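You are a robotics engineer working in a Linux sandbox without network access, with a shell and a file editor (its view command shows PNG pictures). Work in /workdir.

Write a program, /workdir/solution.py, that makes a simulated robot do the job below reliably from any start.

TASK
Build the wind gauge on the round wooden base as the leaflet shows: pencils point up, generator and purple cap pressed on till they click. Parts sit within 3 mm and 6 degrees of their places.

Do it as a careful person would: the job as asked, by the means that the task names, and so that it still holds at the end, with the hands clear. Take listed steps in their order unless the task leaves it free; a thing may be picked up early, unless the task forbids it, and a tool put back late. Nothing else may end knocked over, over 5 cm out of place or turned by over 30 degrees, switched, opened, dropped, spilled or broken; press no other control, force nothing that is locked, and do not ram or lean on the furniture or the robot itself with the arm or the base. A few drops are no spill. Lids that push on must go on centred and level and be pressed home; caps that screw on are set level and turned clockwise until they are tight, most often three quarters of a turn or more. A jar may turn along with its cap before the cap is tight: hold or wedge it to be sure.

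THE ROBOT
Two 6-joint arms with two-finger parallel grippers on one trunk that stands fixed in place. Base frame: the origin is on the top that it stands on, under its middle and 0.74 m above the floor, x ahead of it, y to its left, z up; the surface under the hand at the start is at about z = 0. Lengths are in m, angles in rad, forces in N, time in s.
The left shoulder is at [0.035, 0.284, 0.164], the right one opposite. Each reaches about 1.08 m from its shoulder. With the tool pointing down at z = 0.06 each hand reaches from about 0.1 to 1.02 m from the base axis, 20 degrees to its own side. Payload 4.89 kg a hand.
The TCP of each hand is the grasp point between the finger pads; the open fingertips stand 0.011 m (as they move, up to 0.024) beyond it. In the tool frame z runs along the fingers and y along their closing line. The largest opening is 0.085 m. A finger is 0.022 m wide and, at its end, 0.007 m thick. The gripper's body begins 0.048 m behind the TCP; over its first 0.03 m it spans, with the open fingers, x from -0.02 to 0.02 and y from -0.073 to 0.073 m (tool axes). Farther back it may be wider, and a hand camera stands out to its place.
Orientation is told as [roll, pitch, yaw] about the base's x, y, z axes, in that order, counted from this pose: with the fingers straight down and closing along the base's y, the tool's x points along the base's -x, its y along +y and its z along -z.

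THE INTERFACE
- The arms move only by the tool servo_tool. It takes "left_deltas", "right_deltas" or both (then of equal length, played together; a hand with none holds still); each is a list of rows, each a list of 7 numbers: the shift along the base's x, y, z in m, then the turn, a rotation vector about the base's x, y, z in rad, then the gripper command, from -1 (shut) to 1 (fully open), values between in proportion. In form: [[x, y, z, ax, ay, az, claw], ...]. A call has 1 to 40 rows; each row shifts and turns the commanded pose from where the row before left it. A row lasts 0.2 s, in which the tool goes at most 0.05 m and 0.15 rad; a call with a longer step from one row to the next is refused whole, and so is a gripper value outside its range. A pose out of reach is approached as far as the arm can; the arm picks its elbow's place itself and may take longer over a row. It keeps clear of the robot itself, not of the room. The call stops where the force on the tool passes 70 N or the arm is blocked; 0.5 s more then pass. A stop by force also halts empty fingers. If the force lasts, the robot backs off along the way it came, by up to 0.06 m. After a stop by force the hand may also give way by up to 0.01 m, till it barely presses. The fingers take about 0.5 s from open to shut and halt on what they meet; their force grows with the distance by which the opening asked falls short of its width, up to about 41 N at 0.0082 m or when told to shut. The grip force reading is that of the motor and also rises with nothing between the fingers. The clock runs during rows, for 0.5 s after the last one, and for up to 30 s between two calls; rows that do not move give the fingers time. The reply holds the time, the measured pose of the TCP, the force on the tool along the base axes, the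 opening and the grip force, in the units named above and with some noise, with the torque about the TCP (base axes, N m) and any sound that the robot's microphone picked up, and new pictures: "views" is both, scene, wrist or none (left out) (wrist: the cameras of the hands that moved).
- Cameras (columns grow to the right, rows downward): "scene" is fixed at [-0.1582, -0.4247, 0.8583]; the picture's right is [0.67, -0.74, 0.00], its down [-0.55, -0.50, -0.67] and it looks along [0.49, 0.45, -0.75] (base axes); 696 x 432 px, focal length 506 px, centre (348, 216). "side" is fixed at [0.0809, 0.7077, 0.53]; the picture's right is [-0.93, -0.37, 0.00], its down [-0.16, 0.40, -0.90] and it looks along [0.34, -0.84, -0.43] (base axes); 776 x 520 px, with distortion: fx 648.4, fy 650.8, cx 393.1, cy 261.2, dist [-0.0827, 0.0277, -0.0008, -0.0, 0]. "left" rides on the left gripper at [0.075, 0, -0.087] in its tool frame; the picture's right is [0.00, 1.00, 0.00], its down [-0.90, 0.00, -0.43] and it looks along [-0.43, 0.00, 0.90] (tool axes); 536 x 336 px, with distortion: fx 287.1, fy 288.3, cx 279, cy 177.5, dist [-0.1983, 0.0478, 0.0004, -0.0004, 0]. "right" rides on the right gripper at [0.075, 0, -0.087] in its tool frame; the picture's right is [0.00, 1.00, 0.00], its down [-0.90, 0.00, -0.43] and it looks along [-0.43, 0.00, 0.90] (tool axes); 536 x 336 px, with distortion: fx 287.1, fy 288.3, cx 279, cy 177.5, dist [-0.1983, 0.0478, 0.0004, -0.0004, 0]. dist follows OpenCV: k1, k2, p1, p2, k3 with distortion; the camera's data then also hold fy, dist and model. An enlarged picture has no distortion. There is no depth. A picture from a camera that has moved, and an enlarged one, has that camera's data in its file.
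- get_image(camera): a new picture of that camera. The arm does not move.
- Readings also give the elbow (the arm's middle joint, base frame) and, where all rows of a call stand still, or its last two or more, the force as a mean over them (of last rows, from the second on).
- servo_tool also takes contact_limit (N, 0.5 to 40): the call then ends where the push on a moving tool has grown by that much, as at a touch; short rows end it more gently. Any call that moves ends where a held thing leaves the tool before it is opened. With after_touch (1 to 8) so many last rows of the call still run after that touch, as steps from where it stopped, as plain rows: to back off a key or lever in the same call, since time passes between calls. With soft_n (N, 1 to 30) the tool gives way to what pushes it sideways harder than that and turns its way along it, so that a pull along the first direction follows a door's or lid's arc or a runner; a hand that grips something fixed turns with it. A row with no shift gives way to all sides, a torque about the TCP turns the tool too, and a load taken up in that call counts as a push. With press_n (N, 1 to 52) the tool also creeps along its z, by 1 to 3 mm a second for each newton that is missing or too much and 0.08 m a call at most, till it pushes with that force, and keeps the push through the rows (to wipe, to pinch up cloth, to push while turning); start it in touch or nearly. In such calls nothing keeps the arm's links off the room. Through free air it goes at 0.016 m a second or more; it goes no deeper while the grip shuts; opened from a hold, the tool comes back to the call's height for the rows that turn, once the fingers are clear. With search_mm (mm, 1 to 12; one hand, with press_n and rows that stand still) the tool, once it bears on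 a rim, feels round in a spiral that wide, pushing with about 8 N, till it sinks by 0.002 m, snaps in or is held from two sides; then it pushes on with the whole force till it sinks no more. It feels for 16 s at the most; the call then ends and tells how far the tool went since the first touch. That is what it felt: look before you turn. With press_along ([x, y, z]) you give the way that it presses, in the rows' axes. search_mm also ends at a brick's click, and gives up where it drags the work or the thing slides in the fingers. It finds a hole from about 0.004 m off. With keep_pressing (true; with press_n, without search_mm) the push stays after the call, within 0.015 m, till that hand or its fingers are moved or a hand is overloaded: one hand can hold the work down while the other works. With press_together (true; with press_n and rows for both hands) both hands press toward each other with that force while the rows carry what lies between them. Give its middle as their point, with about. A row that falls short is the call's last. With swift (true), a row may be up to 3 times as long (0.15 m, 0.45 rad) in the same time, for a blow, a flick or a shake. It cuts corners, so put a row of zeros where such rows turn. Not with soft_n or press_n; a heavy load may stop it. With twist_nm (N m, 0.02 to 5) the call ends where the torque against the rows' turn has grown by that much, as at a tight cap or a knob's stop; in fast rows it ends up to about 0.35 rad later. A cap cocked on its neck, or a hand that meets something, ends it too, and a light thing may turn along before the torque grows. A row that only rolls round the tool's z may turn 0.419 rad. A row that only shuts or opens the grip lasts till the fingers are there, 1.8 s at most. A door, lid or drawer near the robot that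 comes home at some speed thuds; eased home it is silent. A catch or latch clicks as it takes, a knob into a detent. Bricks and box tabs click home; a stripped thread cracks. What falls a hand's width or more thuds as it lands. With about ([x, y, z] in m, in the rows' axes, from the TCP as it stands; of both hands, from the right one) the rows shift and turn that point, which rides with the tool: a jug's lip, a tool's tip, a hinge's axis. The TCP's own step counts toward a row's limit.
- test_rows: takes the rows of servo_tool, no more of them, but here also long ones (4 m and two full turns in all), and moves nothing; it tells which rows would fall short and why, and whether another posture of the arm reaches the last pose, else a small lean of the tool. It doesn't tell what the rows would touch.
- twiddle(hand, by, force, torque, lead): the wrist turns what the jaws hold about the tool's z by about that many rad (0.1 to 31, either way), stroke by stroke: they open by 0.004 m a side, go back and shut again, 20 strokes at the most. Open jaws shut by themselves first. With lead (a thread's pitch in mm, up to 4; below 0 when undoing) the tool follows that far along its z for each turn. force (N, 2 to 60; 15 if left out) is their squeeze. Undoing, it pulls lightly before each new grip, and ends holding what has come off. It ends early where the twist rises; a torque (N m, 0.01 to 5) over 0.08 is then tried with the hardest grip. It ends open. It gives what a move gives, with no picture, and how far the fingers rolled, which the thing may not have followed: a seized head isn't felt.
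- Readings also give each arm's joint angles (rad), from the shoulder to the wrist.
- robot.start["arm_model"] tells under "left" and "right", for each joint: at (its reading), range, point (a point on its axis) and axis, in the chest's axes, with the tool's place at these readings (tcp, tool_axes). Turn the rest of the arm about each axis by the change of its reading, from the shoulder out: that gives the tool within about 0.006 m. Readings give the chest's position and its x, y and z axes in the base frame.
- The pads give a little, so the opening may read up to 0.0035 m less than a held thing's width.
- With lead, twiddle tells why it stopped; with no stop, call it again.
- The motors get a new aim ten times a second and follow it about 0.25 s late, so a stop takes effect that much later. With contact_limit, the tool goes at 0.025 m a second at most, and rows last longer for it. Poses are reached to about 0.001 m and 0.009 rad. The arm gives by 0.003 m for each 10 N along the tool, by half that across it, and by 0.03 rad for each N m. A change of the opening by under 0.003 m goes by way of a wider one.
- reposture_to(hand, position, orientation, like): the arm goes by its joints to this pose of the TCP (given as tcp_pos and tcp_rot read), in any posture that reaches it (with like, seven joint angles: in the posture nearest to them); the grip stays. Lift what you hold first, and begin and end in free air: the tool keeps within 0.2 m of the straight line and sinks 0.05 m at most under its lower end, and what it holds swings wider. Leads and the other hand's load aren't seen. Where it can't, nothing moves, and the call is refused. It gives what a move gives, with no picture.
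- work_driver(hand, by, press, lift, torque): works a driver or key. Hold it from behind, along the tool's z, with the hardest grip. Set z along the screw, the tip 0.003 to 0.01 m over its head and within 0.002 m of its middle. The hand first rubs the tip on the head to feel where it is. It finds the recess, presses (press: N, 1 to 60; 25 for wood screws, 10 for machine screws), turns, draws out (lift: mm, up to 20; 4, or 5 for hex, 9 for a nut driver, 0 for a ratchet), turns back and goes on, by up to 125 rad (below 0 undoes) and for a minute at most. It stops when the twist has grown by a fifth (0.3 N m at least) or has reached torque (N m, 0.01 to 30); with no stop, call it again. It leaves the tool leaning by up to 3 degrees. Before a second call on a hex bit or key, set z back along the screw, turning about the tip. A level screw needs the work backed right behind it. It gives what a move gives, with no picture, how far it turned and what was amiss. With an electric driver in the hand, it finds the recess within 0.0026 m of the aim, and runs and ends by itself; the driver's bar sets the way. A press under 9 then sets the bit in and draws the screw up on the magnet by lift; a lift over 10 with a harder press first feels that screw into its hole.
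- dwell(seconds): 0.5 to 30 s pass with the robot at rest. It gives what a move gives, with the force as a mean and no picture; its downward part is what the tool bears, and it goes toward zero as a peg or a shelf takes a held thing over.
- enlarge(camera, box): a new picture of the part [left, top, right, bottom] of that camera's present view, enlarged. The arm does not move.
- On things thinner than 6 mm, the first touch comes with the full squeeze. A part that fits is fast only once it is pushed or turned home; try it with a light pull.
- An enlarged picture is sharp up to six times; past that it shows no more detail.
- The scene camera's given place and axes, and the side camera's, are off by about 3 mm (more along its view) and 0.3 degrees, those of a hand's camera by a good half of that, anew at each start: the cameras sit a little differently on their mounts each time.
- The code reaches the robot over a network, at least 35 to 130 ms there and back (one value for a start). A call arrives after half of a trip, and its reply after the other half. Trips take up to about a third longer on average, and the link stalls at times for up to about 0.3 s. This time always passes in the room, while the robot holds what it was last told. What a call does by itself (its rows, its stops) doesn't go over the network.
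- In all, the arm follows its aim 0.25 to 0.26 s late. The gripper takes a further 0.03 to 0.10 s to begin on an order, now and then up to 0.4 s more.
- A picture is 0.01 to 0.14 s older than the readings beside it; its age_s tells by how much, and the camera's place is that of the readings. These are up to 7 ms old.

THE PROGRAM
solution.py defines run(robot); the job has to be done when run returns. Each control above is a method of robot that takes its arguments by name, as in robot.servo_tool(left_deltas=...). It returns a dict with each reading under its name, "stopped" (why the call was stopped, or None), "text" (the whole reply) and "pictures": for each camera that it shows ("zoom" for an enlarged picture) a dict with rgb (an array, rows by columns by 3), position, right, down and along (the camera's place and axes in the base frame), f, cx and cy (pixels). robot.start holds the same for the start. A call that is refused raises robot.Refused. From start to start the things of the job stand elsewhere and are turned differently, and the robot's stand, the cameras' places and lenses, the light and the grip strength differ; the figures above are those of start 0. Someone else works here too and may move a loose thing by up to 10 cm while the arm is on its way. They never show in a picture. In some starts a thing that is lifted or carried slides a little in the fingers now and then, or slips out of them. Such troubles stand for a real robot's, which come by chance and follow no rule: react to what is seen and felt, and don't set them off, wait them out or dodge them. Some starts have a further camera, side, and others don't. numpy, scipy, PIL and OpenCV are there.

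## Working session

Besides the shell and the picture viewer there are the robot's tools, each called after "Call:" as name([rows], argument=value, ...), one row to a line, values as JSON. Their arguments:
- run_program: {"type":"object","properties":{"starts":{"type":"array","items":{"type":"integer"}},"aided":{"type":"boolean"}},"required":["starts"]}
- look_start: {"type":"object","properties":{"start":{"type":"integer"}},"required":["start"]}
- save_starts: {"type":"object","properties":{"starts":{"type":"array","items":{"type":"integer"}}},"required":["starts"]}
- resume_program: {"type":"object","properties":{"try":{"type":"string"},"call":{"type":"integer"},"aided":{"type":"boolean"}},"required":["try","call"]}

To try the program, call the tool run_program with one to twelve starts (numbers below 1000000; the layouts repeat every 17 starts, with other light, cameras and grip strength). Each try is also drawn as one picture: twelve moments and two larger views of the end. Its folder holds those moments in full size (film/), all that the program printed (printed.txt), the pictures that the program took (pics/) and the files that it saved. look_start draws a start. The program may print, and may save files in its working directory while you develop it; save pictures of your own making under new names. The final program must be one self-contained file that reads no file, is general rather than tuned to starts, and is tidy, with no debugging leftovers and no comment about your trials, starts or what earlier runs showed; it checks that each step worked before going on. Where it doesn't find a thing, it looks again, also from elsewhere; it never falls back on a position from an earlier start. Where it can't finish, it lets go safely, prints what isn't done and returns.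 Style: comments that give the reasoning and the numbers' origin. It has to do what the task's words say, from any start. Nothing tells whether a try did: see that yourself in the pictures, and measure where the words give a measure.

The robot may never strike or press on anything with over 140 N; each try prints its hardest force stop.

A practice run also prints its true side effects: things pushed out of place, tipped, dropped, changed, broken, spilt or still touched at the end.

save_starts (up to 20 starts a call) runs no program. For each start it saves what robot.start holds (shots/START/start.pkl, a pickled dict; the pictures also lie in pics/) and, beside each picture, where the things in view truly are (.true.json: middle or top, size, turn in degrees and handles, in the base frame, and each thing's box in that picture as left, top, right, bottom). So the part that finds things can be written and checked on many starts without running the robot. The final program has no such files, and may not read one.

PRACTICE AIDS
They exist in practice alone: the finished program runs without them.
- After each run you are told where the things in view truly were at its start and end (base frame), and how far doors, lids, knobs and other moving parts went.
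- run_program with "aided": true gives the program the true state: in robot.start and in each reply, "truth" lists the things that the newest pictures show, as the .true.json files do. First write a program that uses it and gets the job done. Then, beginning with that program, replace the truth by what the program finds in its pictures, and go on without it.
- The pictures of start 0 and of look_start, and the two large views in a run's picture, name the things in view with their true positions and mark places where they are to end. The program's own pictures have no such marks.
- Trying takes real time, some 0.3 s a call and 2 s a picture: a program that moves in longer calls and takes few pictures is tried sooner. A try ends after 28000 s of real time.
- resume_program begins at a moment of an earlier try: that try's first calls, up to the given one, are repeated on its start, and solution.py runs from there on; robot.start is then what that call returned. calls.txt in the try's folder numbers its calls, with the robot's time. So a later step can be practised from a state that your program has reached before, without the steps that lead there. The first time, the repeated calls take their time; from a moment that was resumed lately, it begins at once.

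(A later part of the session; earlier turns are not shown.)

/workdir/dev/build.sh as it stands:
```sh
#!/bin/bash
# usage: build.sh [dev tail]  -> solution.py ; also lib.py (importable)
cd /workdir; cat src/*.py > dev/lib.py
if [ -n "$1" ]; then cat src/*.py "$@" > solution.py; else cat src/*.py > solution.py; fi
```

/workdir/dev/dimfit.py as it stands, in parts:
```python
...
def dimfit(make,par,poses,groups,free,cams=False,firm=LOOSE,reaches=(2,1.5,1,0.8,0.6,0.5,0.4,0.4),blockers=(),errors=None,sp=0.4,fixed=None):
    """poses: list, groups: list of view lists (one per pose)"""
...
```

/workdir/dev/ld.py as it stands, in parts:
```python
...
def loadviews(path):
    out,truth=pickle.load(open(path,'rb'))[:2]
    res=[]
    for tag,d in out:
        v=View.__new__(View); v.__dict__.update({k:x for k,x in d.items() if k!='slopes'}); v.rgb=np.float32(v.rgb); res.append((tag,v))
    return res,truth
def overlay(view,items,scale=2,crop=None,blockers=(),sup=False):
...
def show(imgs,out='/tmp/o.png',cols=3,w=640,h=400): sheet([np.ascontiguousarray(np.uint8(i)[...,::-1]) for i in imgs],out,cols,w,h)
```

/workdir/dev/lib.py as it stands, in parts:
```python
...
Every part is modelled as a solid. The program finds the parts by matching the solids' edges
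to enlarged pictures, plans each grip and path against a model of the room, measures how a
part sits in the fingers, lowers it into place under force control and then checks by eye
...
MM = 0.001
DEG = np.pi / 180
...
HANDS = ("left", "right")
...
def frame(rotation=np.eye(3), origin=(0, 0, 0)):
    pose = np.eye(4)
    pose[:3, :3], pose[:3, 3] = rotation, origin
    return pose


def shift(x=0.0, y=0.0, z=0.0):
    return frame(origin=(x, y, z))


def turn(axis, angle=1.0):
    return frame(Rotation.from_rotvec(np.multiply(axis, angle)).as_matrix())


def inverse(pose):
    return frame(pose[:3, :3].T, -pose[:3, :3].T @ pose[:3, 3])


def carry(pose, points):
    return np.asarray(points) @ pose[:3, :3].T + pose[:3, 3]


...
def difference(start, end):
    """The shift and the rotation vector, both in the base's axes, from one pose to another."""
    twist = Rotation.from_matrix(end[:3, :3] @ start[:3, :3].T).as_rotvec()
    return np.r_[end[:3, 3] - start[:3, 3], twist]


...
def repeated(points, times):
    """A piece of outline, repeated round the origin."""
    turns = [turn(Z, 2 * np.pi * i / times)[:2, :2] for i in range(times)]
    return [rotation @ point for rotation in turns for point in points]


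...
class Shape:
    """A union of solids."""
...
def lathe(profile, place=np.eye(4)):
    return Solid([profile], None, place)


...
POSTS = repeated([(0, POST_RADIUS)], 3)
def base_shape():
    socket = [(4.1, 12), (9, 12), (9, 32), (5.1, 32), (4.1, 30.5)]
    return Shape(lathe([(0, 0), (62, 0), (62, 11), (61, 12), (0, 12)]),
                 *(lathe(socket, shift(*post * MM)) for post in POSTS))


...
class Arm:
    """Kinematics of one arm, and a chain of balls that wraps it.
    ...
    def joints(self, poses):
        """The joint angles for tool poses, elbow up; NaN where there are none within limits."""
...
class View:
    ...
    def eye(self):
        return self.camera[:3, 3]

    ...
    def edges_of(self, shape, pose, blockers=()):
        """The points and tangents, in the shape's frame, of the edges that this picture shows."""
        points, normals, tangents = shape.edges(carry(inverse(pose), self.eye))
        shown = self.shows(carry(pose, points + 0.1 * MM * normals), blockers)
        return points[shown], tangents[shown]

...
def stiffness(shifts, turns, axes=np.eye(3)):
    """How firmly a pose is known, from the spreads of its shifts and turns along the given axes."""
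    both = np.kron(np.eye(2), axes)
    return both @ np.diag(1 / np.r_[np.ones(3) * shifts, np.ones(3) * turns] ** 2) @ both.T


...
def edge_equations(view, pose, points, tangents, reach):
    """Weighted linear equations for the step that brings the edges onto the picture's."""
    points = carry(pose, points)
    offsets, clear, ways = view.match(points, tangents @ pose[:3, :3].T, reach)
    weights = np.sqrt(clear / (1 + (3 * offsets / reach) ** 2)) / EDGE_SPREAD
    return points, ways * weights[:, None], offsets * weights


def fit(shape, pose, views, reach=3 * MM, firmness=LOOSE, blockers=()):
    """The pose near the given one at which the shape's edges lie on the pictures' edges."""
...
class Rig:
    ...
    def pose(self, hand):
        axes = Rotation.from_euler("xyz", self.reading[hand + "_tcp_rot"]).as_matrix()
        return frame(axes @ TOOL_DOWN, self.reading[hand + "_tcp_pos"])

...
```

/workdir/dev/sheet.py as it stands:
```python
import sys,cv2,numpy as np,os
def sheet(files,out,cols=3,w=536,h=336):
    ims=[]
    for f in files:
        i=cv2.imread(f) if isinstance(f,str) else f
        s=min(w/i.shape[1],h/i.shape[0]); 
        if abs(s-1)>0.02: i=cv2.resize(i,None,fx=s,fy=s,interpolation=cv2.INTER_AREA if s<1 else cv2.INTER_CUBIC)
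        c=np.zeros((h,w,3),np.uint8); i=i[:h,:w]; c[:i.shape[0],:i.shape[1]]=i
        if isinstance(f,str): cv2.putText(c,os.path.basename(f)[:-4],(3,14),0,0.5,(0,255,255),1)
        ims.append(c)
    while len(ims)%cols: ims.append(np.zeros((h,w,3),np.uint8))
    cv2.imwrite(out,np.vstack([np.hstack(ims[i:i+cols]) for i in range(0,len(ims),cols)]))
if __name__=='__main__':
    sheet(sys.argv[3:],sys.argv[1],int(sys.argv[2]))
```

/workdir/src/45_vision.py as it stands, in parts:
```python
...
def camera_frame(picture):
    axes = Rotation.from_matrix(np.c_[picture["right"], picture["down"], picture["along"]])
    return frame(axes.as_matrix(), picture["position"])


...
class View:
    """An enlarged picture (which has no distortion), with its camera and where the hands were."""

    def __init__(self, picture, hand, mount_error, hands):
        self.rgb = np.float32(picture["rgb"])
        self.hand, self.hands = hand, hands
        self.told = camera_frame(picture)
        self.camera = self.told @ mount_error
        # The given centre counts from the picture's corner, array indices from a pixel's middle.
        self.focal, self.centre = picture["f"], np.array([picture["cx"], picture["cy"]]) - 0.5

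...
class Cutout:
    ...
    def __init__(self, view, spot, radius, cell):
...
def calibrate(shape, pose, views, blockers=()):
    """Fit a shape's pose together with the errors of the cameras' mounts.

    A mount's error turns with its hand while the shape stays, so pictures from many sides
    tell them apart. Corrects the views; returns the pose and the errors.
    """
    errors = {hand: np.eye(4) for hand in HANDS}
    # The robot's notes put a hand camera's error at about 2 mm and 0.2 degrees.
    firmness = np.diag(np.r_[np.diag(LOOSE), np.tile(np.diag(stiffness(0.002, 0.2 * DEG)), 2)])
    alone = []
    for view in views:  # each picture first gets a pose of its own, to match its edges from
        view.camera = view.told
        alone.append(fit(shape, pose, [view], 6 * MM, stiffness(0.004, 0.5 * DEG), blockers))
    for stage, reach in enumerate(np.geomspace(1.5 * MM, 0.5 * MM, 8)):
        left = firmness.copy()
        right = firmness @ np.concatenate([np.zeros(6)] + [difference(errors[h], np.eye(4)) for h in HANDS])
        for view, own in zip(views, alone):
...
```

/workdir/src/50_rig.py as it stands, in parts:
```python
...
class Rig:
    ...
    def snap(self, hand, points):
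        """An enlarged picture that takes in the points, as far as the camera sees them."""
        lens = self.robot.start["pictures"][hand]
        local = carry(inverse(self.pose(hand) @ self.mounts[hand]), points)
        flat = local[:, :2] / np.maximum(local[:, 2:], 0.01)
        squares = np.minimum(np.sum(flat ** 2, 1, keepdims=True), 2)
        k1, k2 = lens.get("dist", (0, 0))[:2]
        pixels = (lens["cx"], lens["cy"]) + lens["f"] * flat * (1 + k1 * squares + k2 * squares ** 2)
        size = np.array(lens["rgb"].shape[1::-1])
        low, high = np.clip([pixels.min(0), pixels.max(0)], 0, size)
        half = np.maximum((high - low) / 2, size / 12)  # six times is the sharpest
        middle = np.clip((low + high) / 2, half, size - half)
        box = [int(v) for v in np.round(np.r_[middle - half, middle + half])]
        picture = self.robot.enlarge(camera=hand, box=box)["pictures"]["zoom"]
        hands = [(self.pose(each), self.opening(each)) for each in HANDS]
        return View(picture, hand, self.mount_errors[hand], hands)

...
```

View /tmp/o.png

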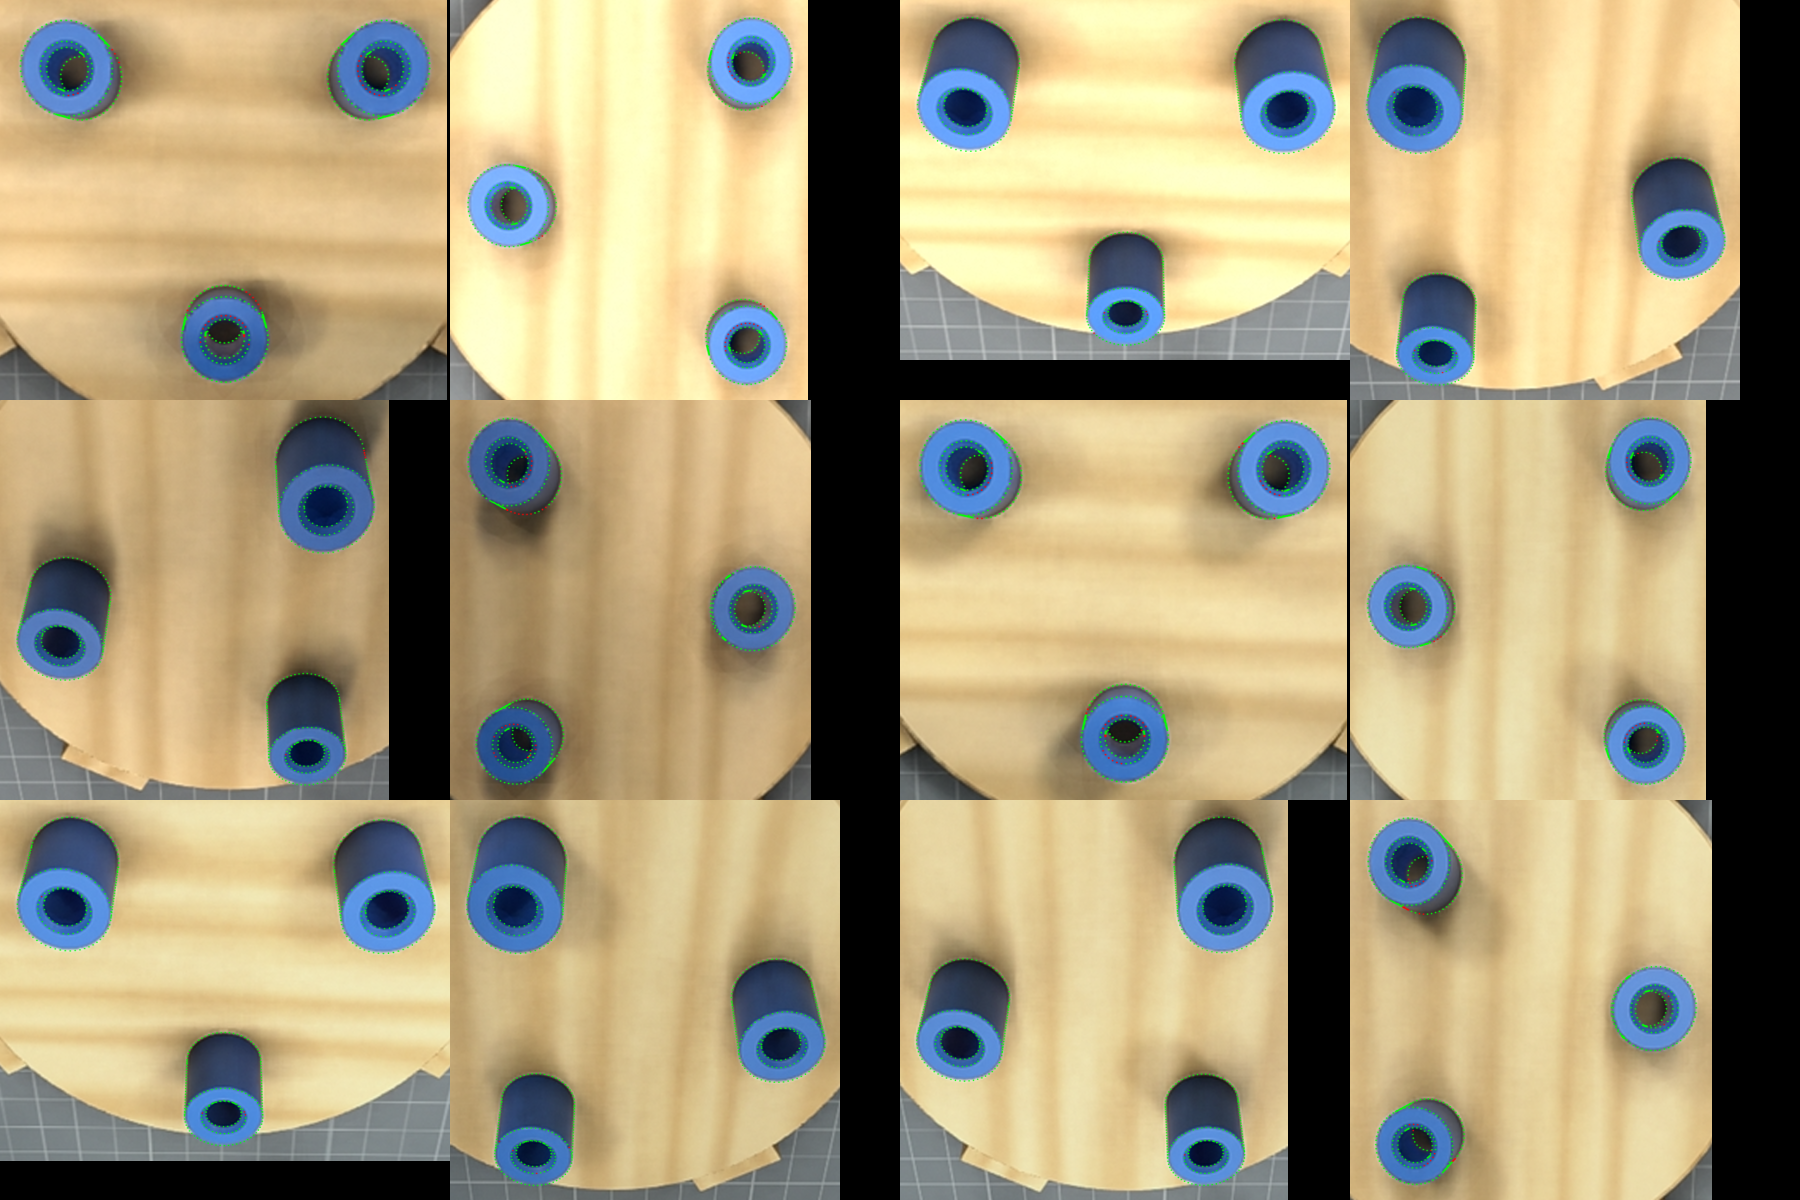

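```bash
cd /workdir && cat > /tmp/a.py <<'EOF'
from dimfit import *
V,truth=loadviews('runs/010_start0/views.pkl')
start=pickle.load(open('shots/0/start.pkl','rb'))
socket = [(4.1, 12), (9, 12), (9, 32), (5.1, 32), (4.1, 30.7)]
B=Shape(*(lathe(socket, shift(*post * MM)) for post in POSTS))
cal=[v for t,v in V if t[0]=='cal']
pose=shift(0.335,-0.045,0.012)@turn(Z,-90*DEG)
D=[]
for v in cal:
    p=fit(B,pose,[v],6*MM,stiffness(0.004,1*DEG))
    loc,tg=v.edges_of(B,p); pts,ways,off=edge_equations(v,p,loc,tg,0.5*MM)
    off=off+np.sum(ways*(pts-carry(pose,loc)),1)
    D.append((v,pts,ways,off,p))
    tool=v.hands[HANDS.index(v.hand)][0]
    print(v.hand,np.round(difference(np.eye(4),inverse(tool)@v.told)*np.r_[[1000]*3,[57.3]*3],2),np.round(Arm(start,v.hand).joints(tool)[0],2))
c0=np.array([0.335,-0.045,0.04])
def model(kind):
  for hand in HANDS:
    R=[];O=[];per=[]
    arm=Arm(start,hand)
    for v,pts,ways,off,p in D:
        if v.hand!=hand: continue
        ax=v.told[:3,:3]
        cols=[-np.c_[ways@ax,np.cross(pts-v.eye,ways)@ax]]; pr=[0.002]*3+[0.2*DEG]*3
        cols.append(np.sum(ways*(pts-c0),1)[:,None]); pr+=[0.02]
        if 'w' in kind: cols.append(ways); pr+=[0.003]*3
        if 'r' in kind: cols.append(np.cross(pts-c0,ways)); pr+=[0.3*DEG]*3
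        if 'j' in kind:
            q=arm.joints(v.hands[HANDS.index(hand)][0])[0]; T=arm.tool(q)[0]
            for k in range(6):
                d=difference(T,arm.tool(q+1e-4*np.eye(6)[k])[0])/1e-4
                cols.append(-np.sum(ways*(d[:3]+np.cross(d[3:],pts-T[:3,3])),1)[:,None]); pr+=[0.2*DEG]
        R.append(np.hstack(cols));O.append(off);per.append((v,ways))
    A=np.vstack(R);b=np.concatenate(O); pr=np.array(pr)
    x=np.linalg.solve(A.T@A+np.diag(1/pr**2),A.T@b)
    res=[]
    for r,o,(v,ways) in zip(R,O,per):
        e=o-r@x; W=ways@v.camera[:3,:2]; res.append(np.linalg.lstsq(W,e,rcond=None)[0]*1000)
    print(kind,hand,np.round(np.where(np.isin(pr,[0.2*DEG,0.3*DEG]),x/DEG,x*1000),2)); print('   res',np.round(res,2).tolist())
for k in ['','w','wr','j']: model(k)
EOF
time dev/py /tmp/a.py
```

```text
left [ 74.65   1.02 -85.91 -20.04 -20.02  88.36] [0.66 0.32 1.68 1.82 1.43 0.64]
left [ 73.9    0.17 -86.63 -19.95 -20.    88.39] [ 0.61 -0.09  2.    2.04  1.38  2.2 ]
left [ 75.29   1.6  -86.28 -19.98 -20.05  88.39] [0.95 0.12 2.05 2.39 1.87 0.92]
left [ 76.52   0.14 -86.74 -20.03 -19.93  88.39] [ 0.61  0.02  2.15  2.39  1.27 -0.94]
left [ 74.1    0.21 -86.02 -19.96 -19.94  88.33] [0.91 0.39 1.54 1.63 1.79 2.52]
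left [ 7.557e+01  8.000e-02 -8.622e+01 -1.998e+01 -1.991e+01  8.834e+01] [ 0.87  0.42  1.52  1.71  1.64 -0.71]
right [ 74.57  -0.73 -86.43 -20.02 -20.    88.34] [0.52 0.16 1.87 1.83 1.46 0.51]
right [ 75.45  -0.15 -86.28 -19.98 -20.02  88.34] [ 0.81  0.15  1.67  1.65  1.72 -0.75]
right [ 75.07  -0.52 -86.07 -20.02 -20.07  88.38] [ 0.83 -0.08  2.25  2.43  1.84  0.79]
right [ 75.     0.45 -86.05 -20.01 -19.99  88.39] [0.81 0.22 1.79 1.72 1.82 2.42]
right [ 75.84  -0.41 -86.8  -19.95 -20.    88.3 ] [ 0.41 -0.17  2.3   2.28  1.23 -1.13]
right [ 74.24   0.53 -86.27 -20.01 -19.87  88.34] [ 0.38 -0.12  2.22  2.1   1.33  1.96]
 left [ -2.59   4.9  -10.39   0.89   0.74   0.14  32.22]
   res [[0.48, 0.48], [-0.08, 0.11], [0.72, 0.19], [-0.43, -1.11], [-0.45, 0.96], [-0.29, -0.71]]
 right [-8.200e-01  6.700e-01 -1.279e+01 -2.200e-01  2.100e-01 -1.000e-02
  4.758e+01]
   res [[-0.55, 0.38], [0.01, -0.09], [-0.39, -0.01], [0.53, -0.04], [-0.29, -0.73], [0.78, 0.37]]
w left [-0.69 -0.77 -4.52 -0.1   0.39  0.04  6.26  0.08  1.14 -0.93]
   res [[-0.19, 0.01], [-0.04, -0.04], [0.08, 0.08], [0.01, -0.17], [0.1, 0.07], [0.01, 0.04]]
w right [-0.02  0.63 -3.52  0.24 -0.02 -0.09  8.16  0.49 -0.54 -0.67]
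   res [[-0.11, -0.01], [0.01, -0.01], [-0.04, -0.06], [-0.07, -0.07], [0.03, 0.16], [0.21, 0.0]]
wr left [-0.71 -0.73 -4.56 -0.1   0.44 -0.18  6.38  0.07  1.13 -0.92  0.01 -0.06
  0.23]
   res [[-0.2, 0.01], [-0.02, -0.03], [0.08, 0.08], [0.01, -0.16], [0.09, 0.07], [0.01, 0.04]]
wr right [-0.02  0.61 -3.57  0.24 -0.   -0.14  8.38  0.48 -0.53 -0.68 -0.07 -0.07
  0.05]
   res [[-0.11, -0.01], [0.01, -0.01], [-0.04, -0.06], [-0.08, -0.07], [0.03, 0.15], [0.21, 0.0]]
j left [-0.97 -0.42 -5.03 -0.04  0.45  0.15  9.38  0.09 -0.07 -0.04  0.05 -0.
  0.18]
   res [[-0.1, 0.06], [-0.05, -0.03], [-0.01, 0.11], [0.05, -0.2], [0.16, 0.04], [-0.1, 0.01]]
j right [-0.24  0.7  -2.95  0.3   0.01  0.04  6.14  0.13 -0.12  0.03  0.04  0.04
  0.01]
   res [[-0.14, -0.05], [-0.01, -0.01], [0.01, 0.02], [-0.07, -0.08], [0.05, 0.08], [0.16, 0.03]]
real	0m5.030s
user	0m4.321s
sys	0m0.629s
```

```bash
cd /workdir && cat > /tmp/b.py <<'EOF'
from ld import *
V,truth=loadviews('runs/010_start0/views.pkl')
for hand in HANDS:
    A=[];b=[];A2=[];b2=[]
    vs=[v for t,v in V if v.hand==hand]
    T=[v.hands[HANDS.index(hand)][0] for v in vs]
    M0=inverse(T[0])@vs[0].told
    for v,t in zip(vs,T):
        A.append(np.c_[t[:3,:3],np.eye(3)]); b.append(v.told[:3,3]-t[:3,3]); b2.append(difference(t@M0,v.told)[3:])
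    A=np.vstack(A);b=np.concatenate(b);b2=np.concatenate(b2)
    x=np.linalg.lstsq(A,b,rcond=None)[0]; print(hand,np.round(x*1000,2),'rms',np.round(np.std((b-A@x).reshape(-1,3),0)*1000,3))
    x=np.linalg.lstsq(A,b2,rcond=None)[0]; print(hand,np.round(x/DEG,3),'rms',np.round(np.std((b2-A@x).reshape(-1,3),0)/DEG,3))
s=pickle.load(open('shots/0/start.pkl','rb'))
for h in HANDS: print({k:v for k,v in s['pictures'][h].items() if k!='rgb'}, s[h+'_tcp_pos'], s[h+'_tcp_rot'])
EOF
dev/py /tmp/b.py
```

```text
left [ 7.507e+01  5.000e-02 -8.730e+01  2.000e-02  1.180e+00 -1.020e+00] rms [0.13  0.189 0.16 ]
left [ 0.021  0.062  0.037  0.011 -0.035  0.052] rms [0.029 0.028 0.034]
right [ 7.515e+01  5.000e-02 -8.721e+01  4.800e-01 -6.500e-01 -9.000e-01] rms [0.133 0.129 0.151]
right [ 0.022  0.034  0.033  0.018 -0.034  0.028] rms [0.023 0.038 0.031]
{'position': array([0.4505, 0.1973, 0.4231]), 'right': array([-3.e-04,  1.e+00,  3.e-04]), 'down': array([9.023e-01, 1.000e-04, 4.310e-01]), 'along': array([ 4.310e-01,  4.000e-04, -9.023e-01]), 'f': 287.1, 'cx': 279.0, 'cy': 177.5, 'fy': 288.3, 'dist': array([-0.1983,  0.0478,  0.0004, -0.0004,  0.    ]), 'model': 'radial', 'age_s': 0.048} [0.5255, 0.1964, 0.3368] [0.0, 0.0, 0.0]
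{'position': array([ 0.2639, -0.1914,  0.438 ]), 'right': array([-0.    ,  1.    ,  0.0015]), 'down': array([ 9.023e-01, -7.000e-04,  4.310e-01]), 'along': array([ 0.431 ,  0.0014, -0.9023]), 'f': 287.1, 'cx': 279.0, 'cy': 177.5, 'fy': 288.3, 'dist': array([-0.1983,  0.0478,  0.0004, -0.0004,  0.    ]), 'model': 'radial', 'age_s': 0.027} [0.3385, -0.1907, 0.3517] [0.002, 0.0, 0.0]
```

```bash
cd /workdir
python - <<'EOF'
s=open('src/45_vision.py').read()
s=s.replace('''    def __init__(self, picture, hand, mount_error, hands):
        self.rgb = np.float32(picture["rgb"])
        self.hand, self.hands = hand, hands
        self.told = camera_frame(picture)
        self.camera = self.told @ mount_error
''','''    def __init__(self, picture, hand, mount, mount_error, hands):
        self.rgb = np.float32(picture["rgb"])
        self.hand, self.hands = hand, hands
        # The picture's axes have more digits than the tool's. But its place is off by an amount
        # that doesn't turn with the hand, so the place is taken from the TCP's.
        self.told = camera_frame(picture)
        self.told[:3, 3] = hands[HANDS.index(hand)][0][:3, 3] - self.told[:3, :3] @ inverse(mount)[:3, 3]
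        self.camera = self.told @ mount_error
''')
s=s.replace("stiffness(0.002, 0.2 * DEG)), 2)])","stiffness(0.003, 0.3 * DEG)), 2)])").replace("at about 2 mm and 0.2 degrees","at a few millimetres and tenths of a degree")
open('src/45_vision.py','w').write(s)
s=open('src/50_rig.py').read()
s=s.replace("View(picture, hand, self.mount_errors[hand], hands)","View(picture, hand, self.mounts[hand], self.mount_errors[hand], hands)")
open('src/50_rig.py','w').write(s)
s=open('dev/ld.py').read()
s+='''
def load10(cal=True):
    V,truth=loadviews('runs/010_start0/views.pkl')
    M=frame(Rotation.from_rotvec(np.array([-20,-20,88.36])*DEG).as_matrix(),[0.0751,0.00005,-0.08725])
    err=pickle.load(open('dev/err10.pkl','rb'))
    for t,v in V:
        v.told[:3,3]=v.hands[HANDS.index(v.hand)][0][:3,3]-v.told[:3,:3]@inverse(M)[:3,3]
        v.camera=v.told@err[v.hand] if cal else v.told
    return V,truth
'''
open('dev/ld.py','w').write(s)
EOF
dev/build.sh dev/t_collect.py; cat > /tmp/a.py <<'EOF'
from dimfit import *
V,truth=load10(False)
B=base_shape()
cal=[v for t,v in V if t[0]=='cal']
pose=shift(0.335,-0.045,0.012)@turn(Z,-90*DEG)
socket = [(4.1, 12), (9, 12), (9, 32), (5.1, 32), (4.1, 30.7)]
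B=Shape(*(lathe(socket, shift(*post * MM)) for post in POSTS))
t=time.time(); p,err=calibrate(B,pose,cal); print('cal',time.time()-t)
print(np.round(difference(pose,p)*1000,2))
for h in HANDS: print(h,np.round(difference(np.eye(4),err[h])*np.r_[[1000]*3,[57.3]*3],3))
def mk(R=62,H=12,c=1,pr=35.5,ro=9,top=32,rb=4.2,rc=5.5,dc=2,ch=1):
    socket = [(rb, H), (ro, H), (ro, top), (rc, top), (rb, top-dc)]
    return Shape(lathe([(0, 0), (R, 0), (R, H-ch), (R-c, H), (0, H)]),*(lathe(socket, shift(*post * MM)) for post in repeated([(0,pr)],3)))
par=dict(R=62,H=12,c=1,pr=36,ro=9,top=32,rb=4.1,rc=5.1,dc=1.5,ch=1)
par,(p,),err=dimfit(mk,par,[p],[cal],['R','H','c','pr','ro','rb','rc','dc'],cams=True,sp=0.7,reaches=(0.8,0.6,0.5,0.5,0.5),errors=err)
pickle.dump(err,open('dev/err10.pkl','wb'))
B=mk(**par)
show([overlay(cal[i],[(B,p)],3,crop=20,sup=True) for i in (0,2,3,9)],cols=2,w=800,h=600)
EOF
time dev/py /tmp/a.py
```

```text
cal 4.6014790534973145
[ 0.08  0.01  0.13 -0.37 -0.84  4.18]
left [-0.44   0.022 -3.062  0.133  0.418 -0.22 ]
right [-0.733  0.065 -1.662  0.218  0.201 -0.266]
rms mm [0.14  0.134 0.13  0.112 0.122 0.147 0.134 0.131 0.121 0.111 0.108 0.129]
{'R': (61.98, 0.05), 'H': (12.04, 0.04), 'c': (0.59, 0.01), 'pr': (36.05, 0.03), 'ro': (8.91, 0.01), 'rb': (4.1, 0.01), 'rc': (5.28, 0.01), 'dc': (1.22, 0.05)}
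pose [335.08 -44.93  11.95] [ 0.000e+00  3.000e-02 -8.985e+01]
left [-0.311 -0.299 -3.048  0.052  0.366 -0.138]
right [-0.566 -0.2   -1.754  0.149  0.144 -0.195]
real	0m19.098s
user	0m18.316s
sys	0m0.706s
```

View /tmp/o.png

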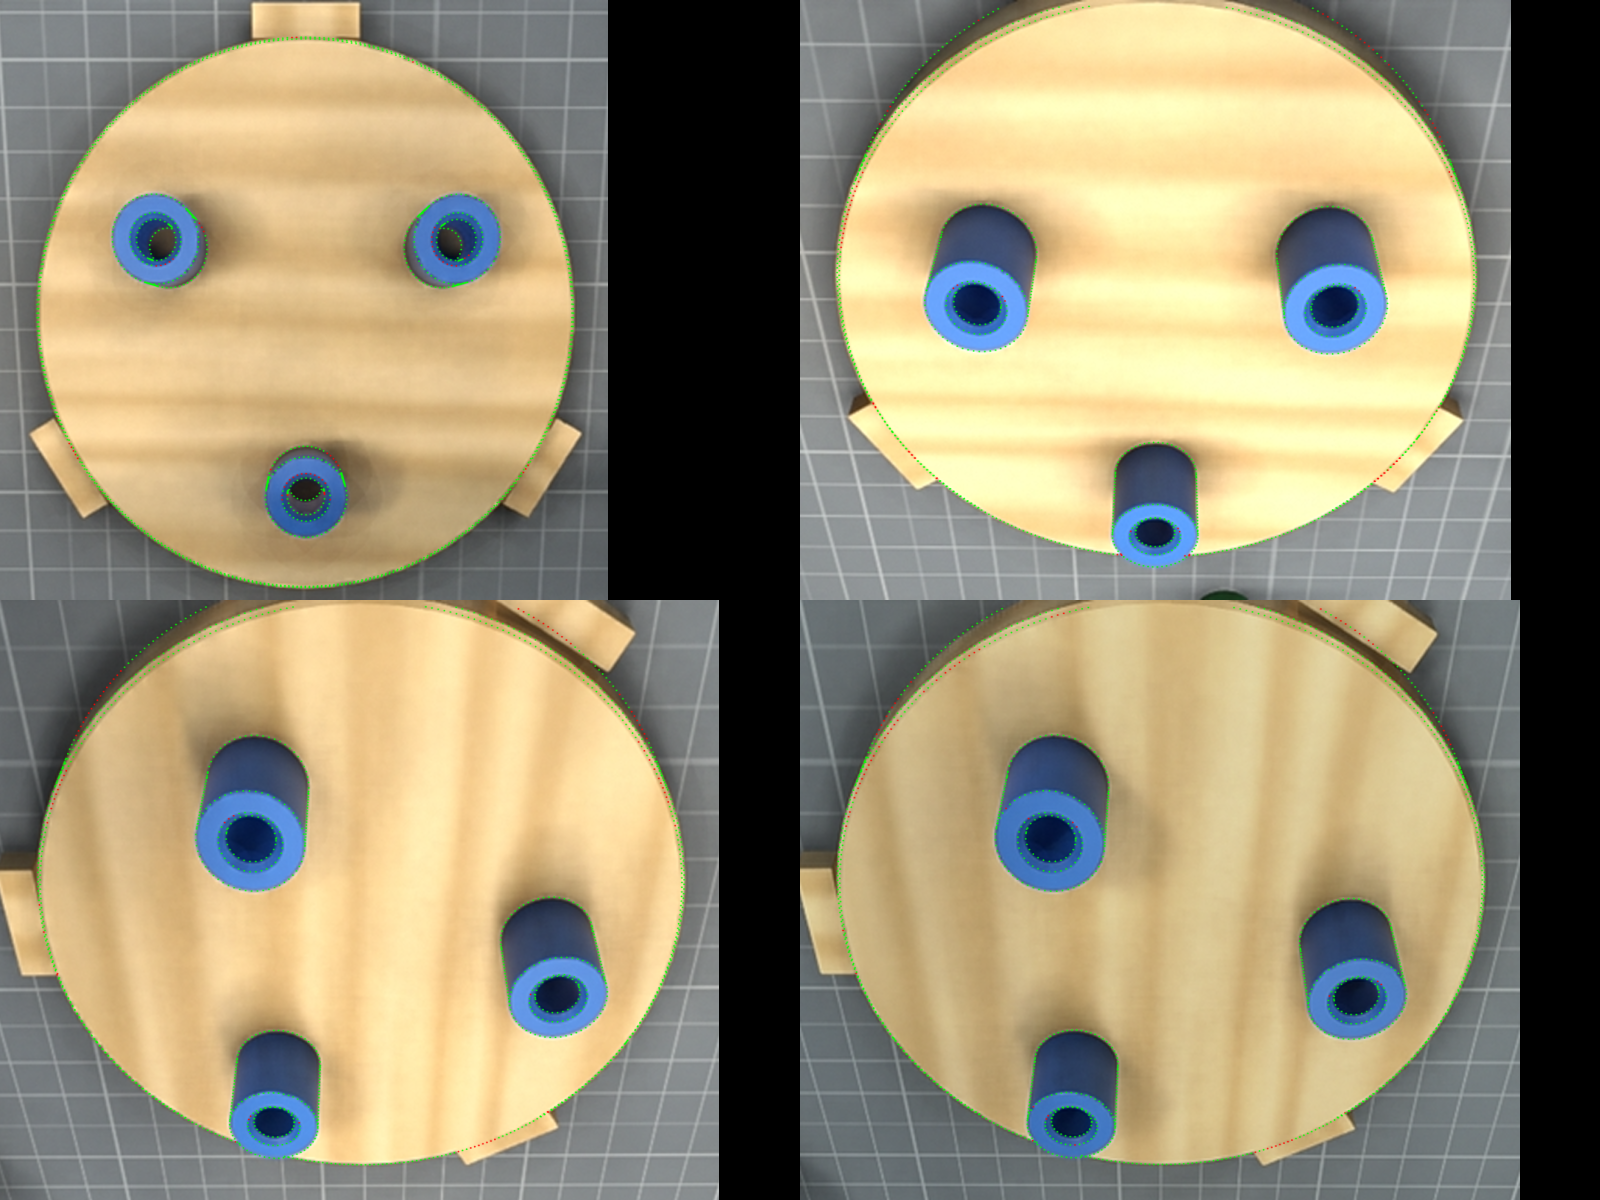

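```bash
cd /workdir && cat > /tmp/a.py <<'EOF'
from dimfit import *
V,truth=load10()
show([V[i][1].rgb for i in range(12,27)],cols=3,w=536,h=332)
show([V[i][1].rgb for i in range(27,42)],'/tmp/o2.png',cols=3,w=536,h=332)
EOF
time dev/py /tmp/a.py
```

```text
real	0m0.602s
user	0m0.527s
sys	0m0.061s
```

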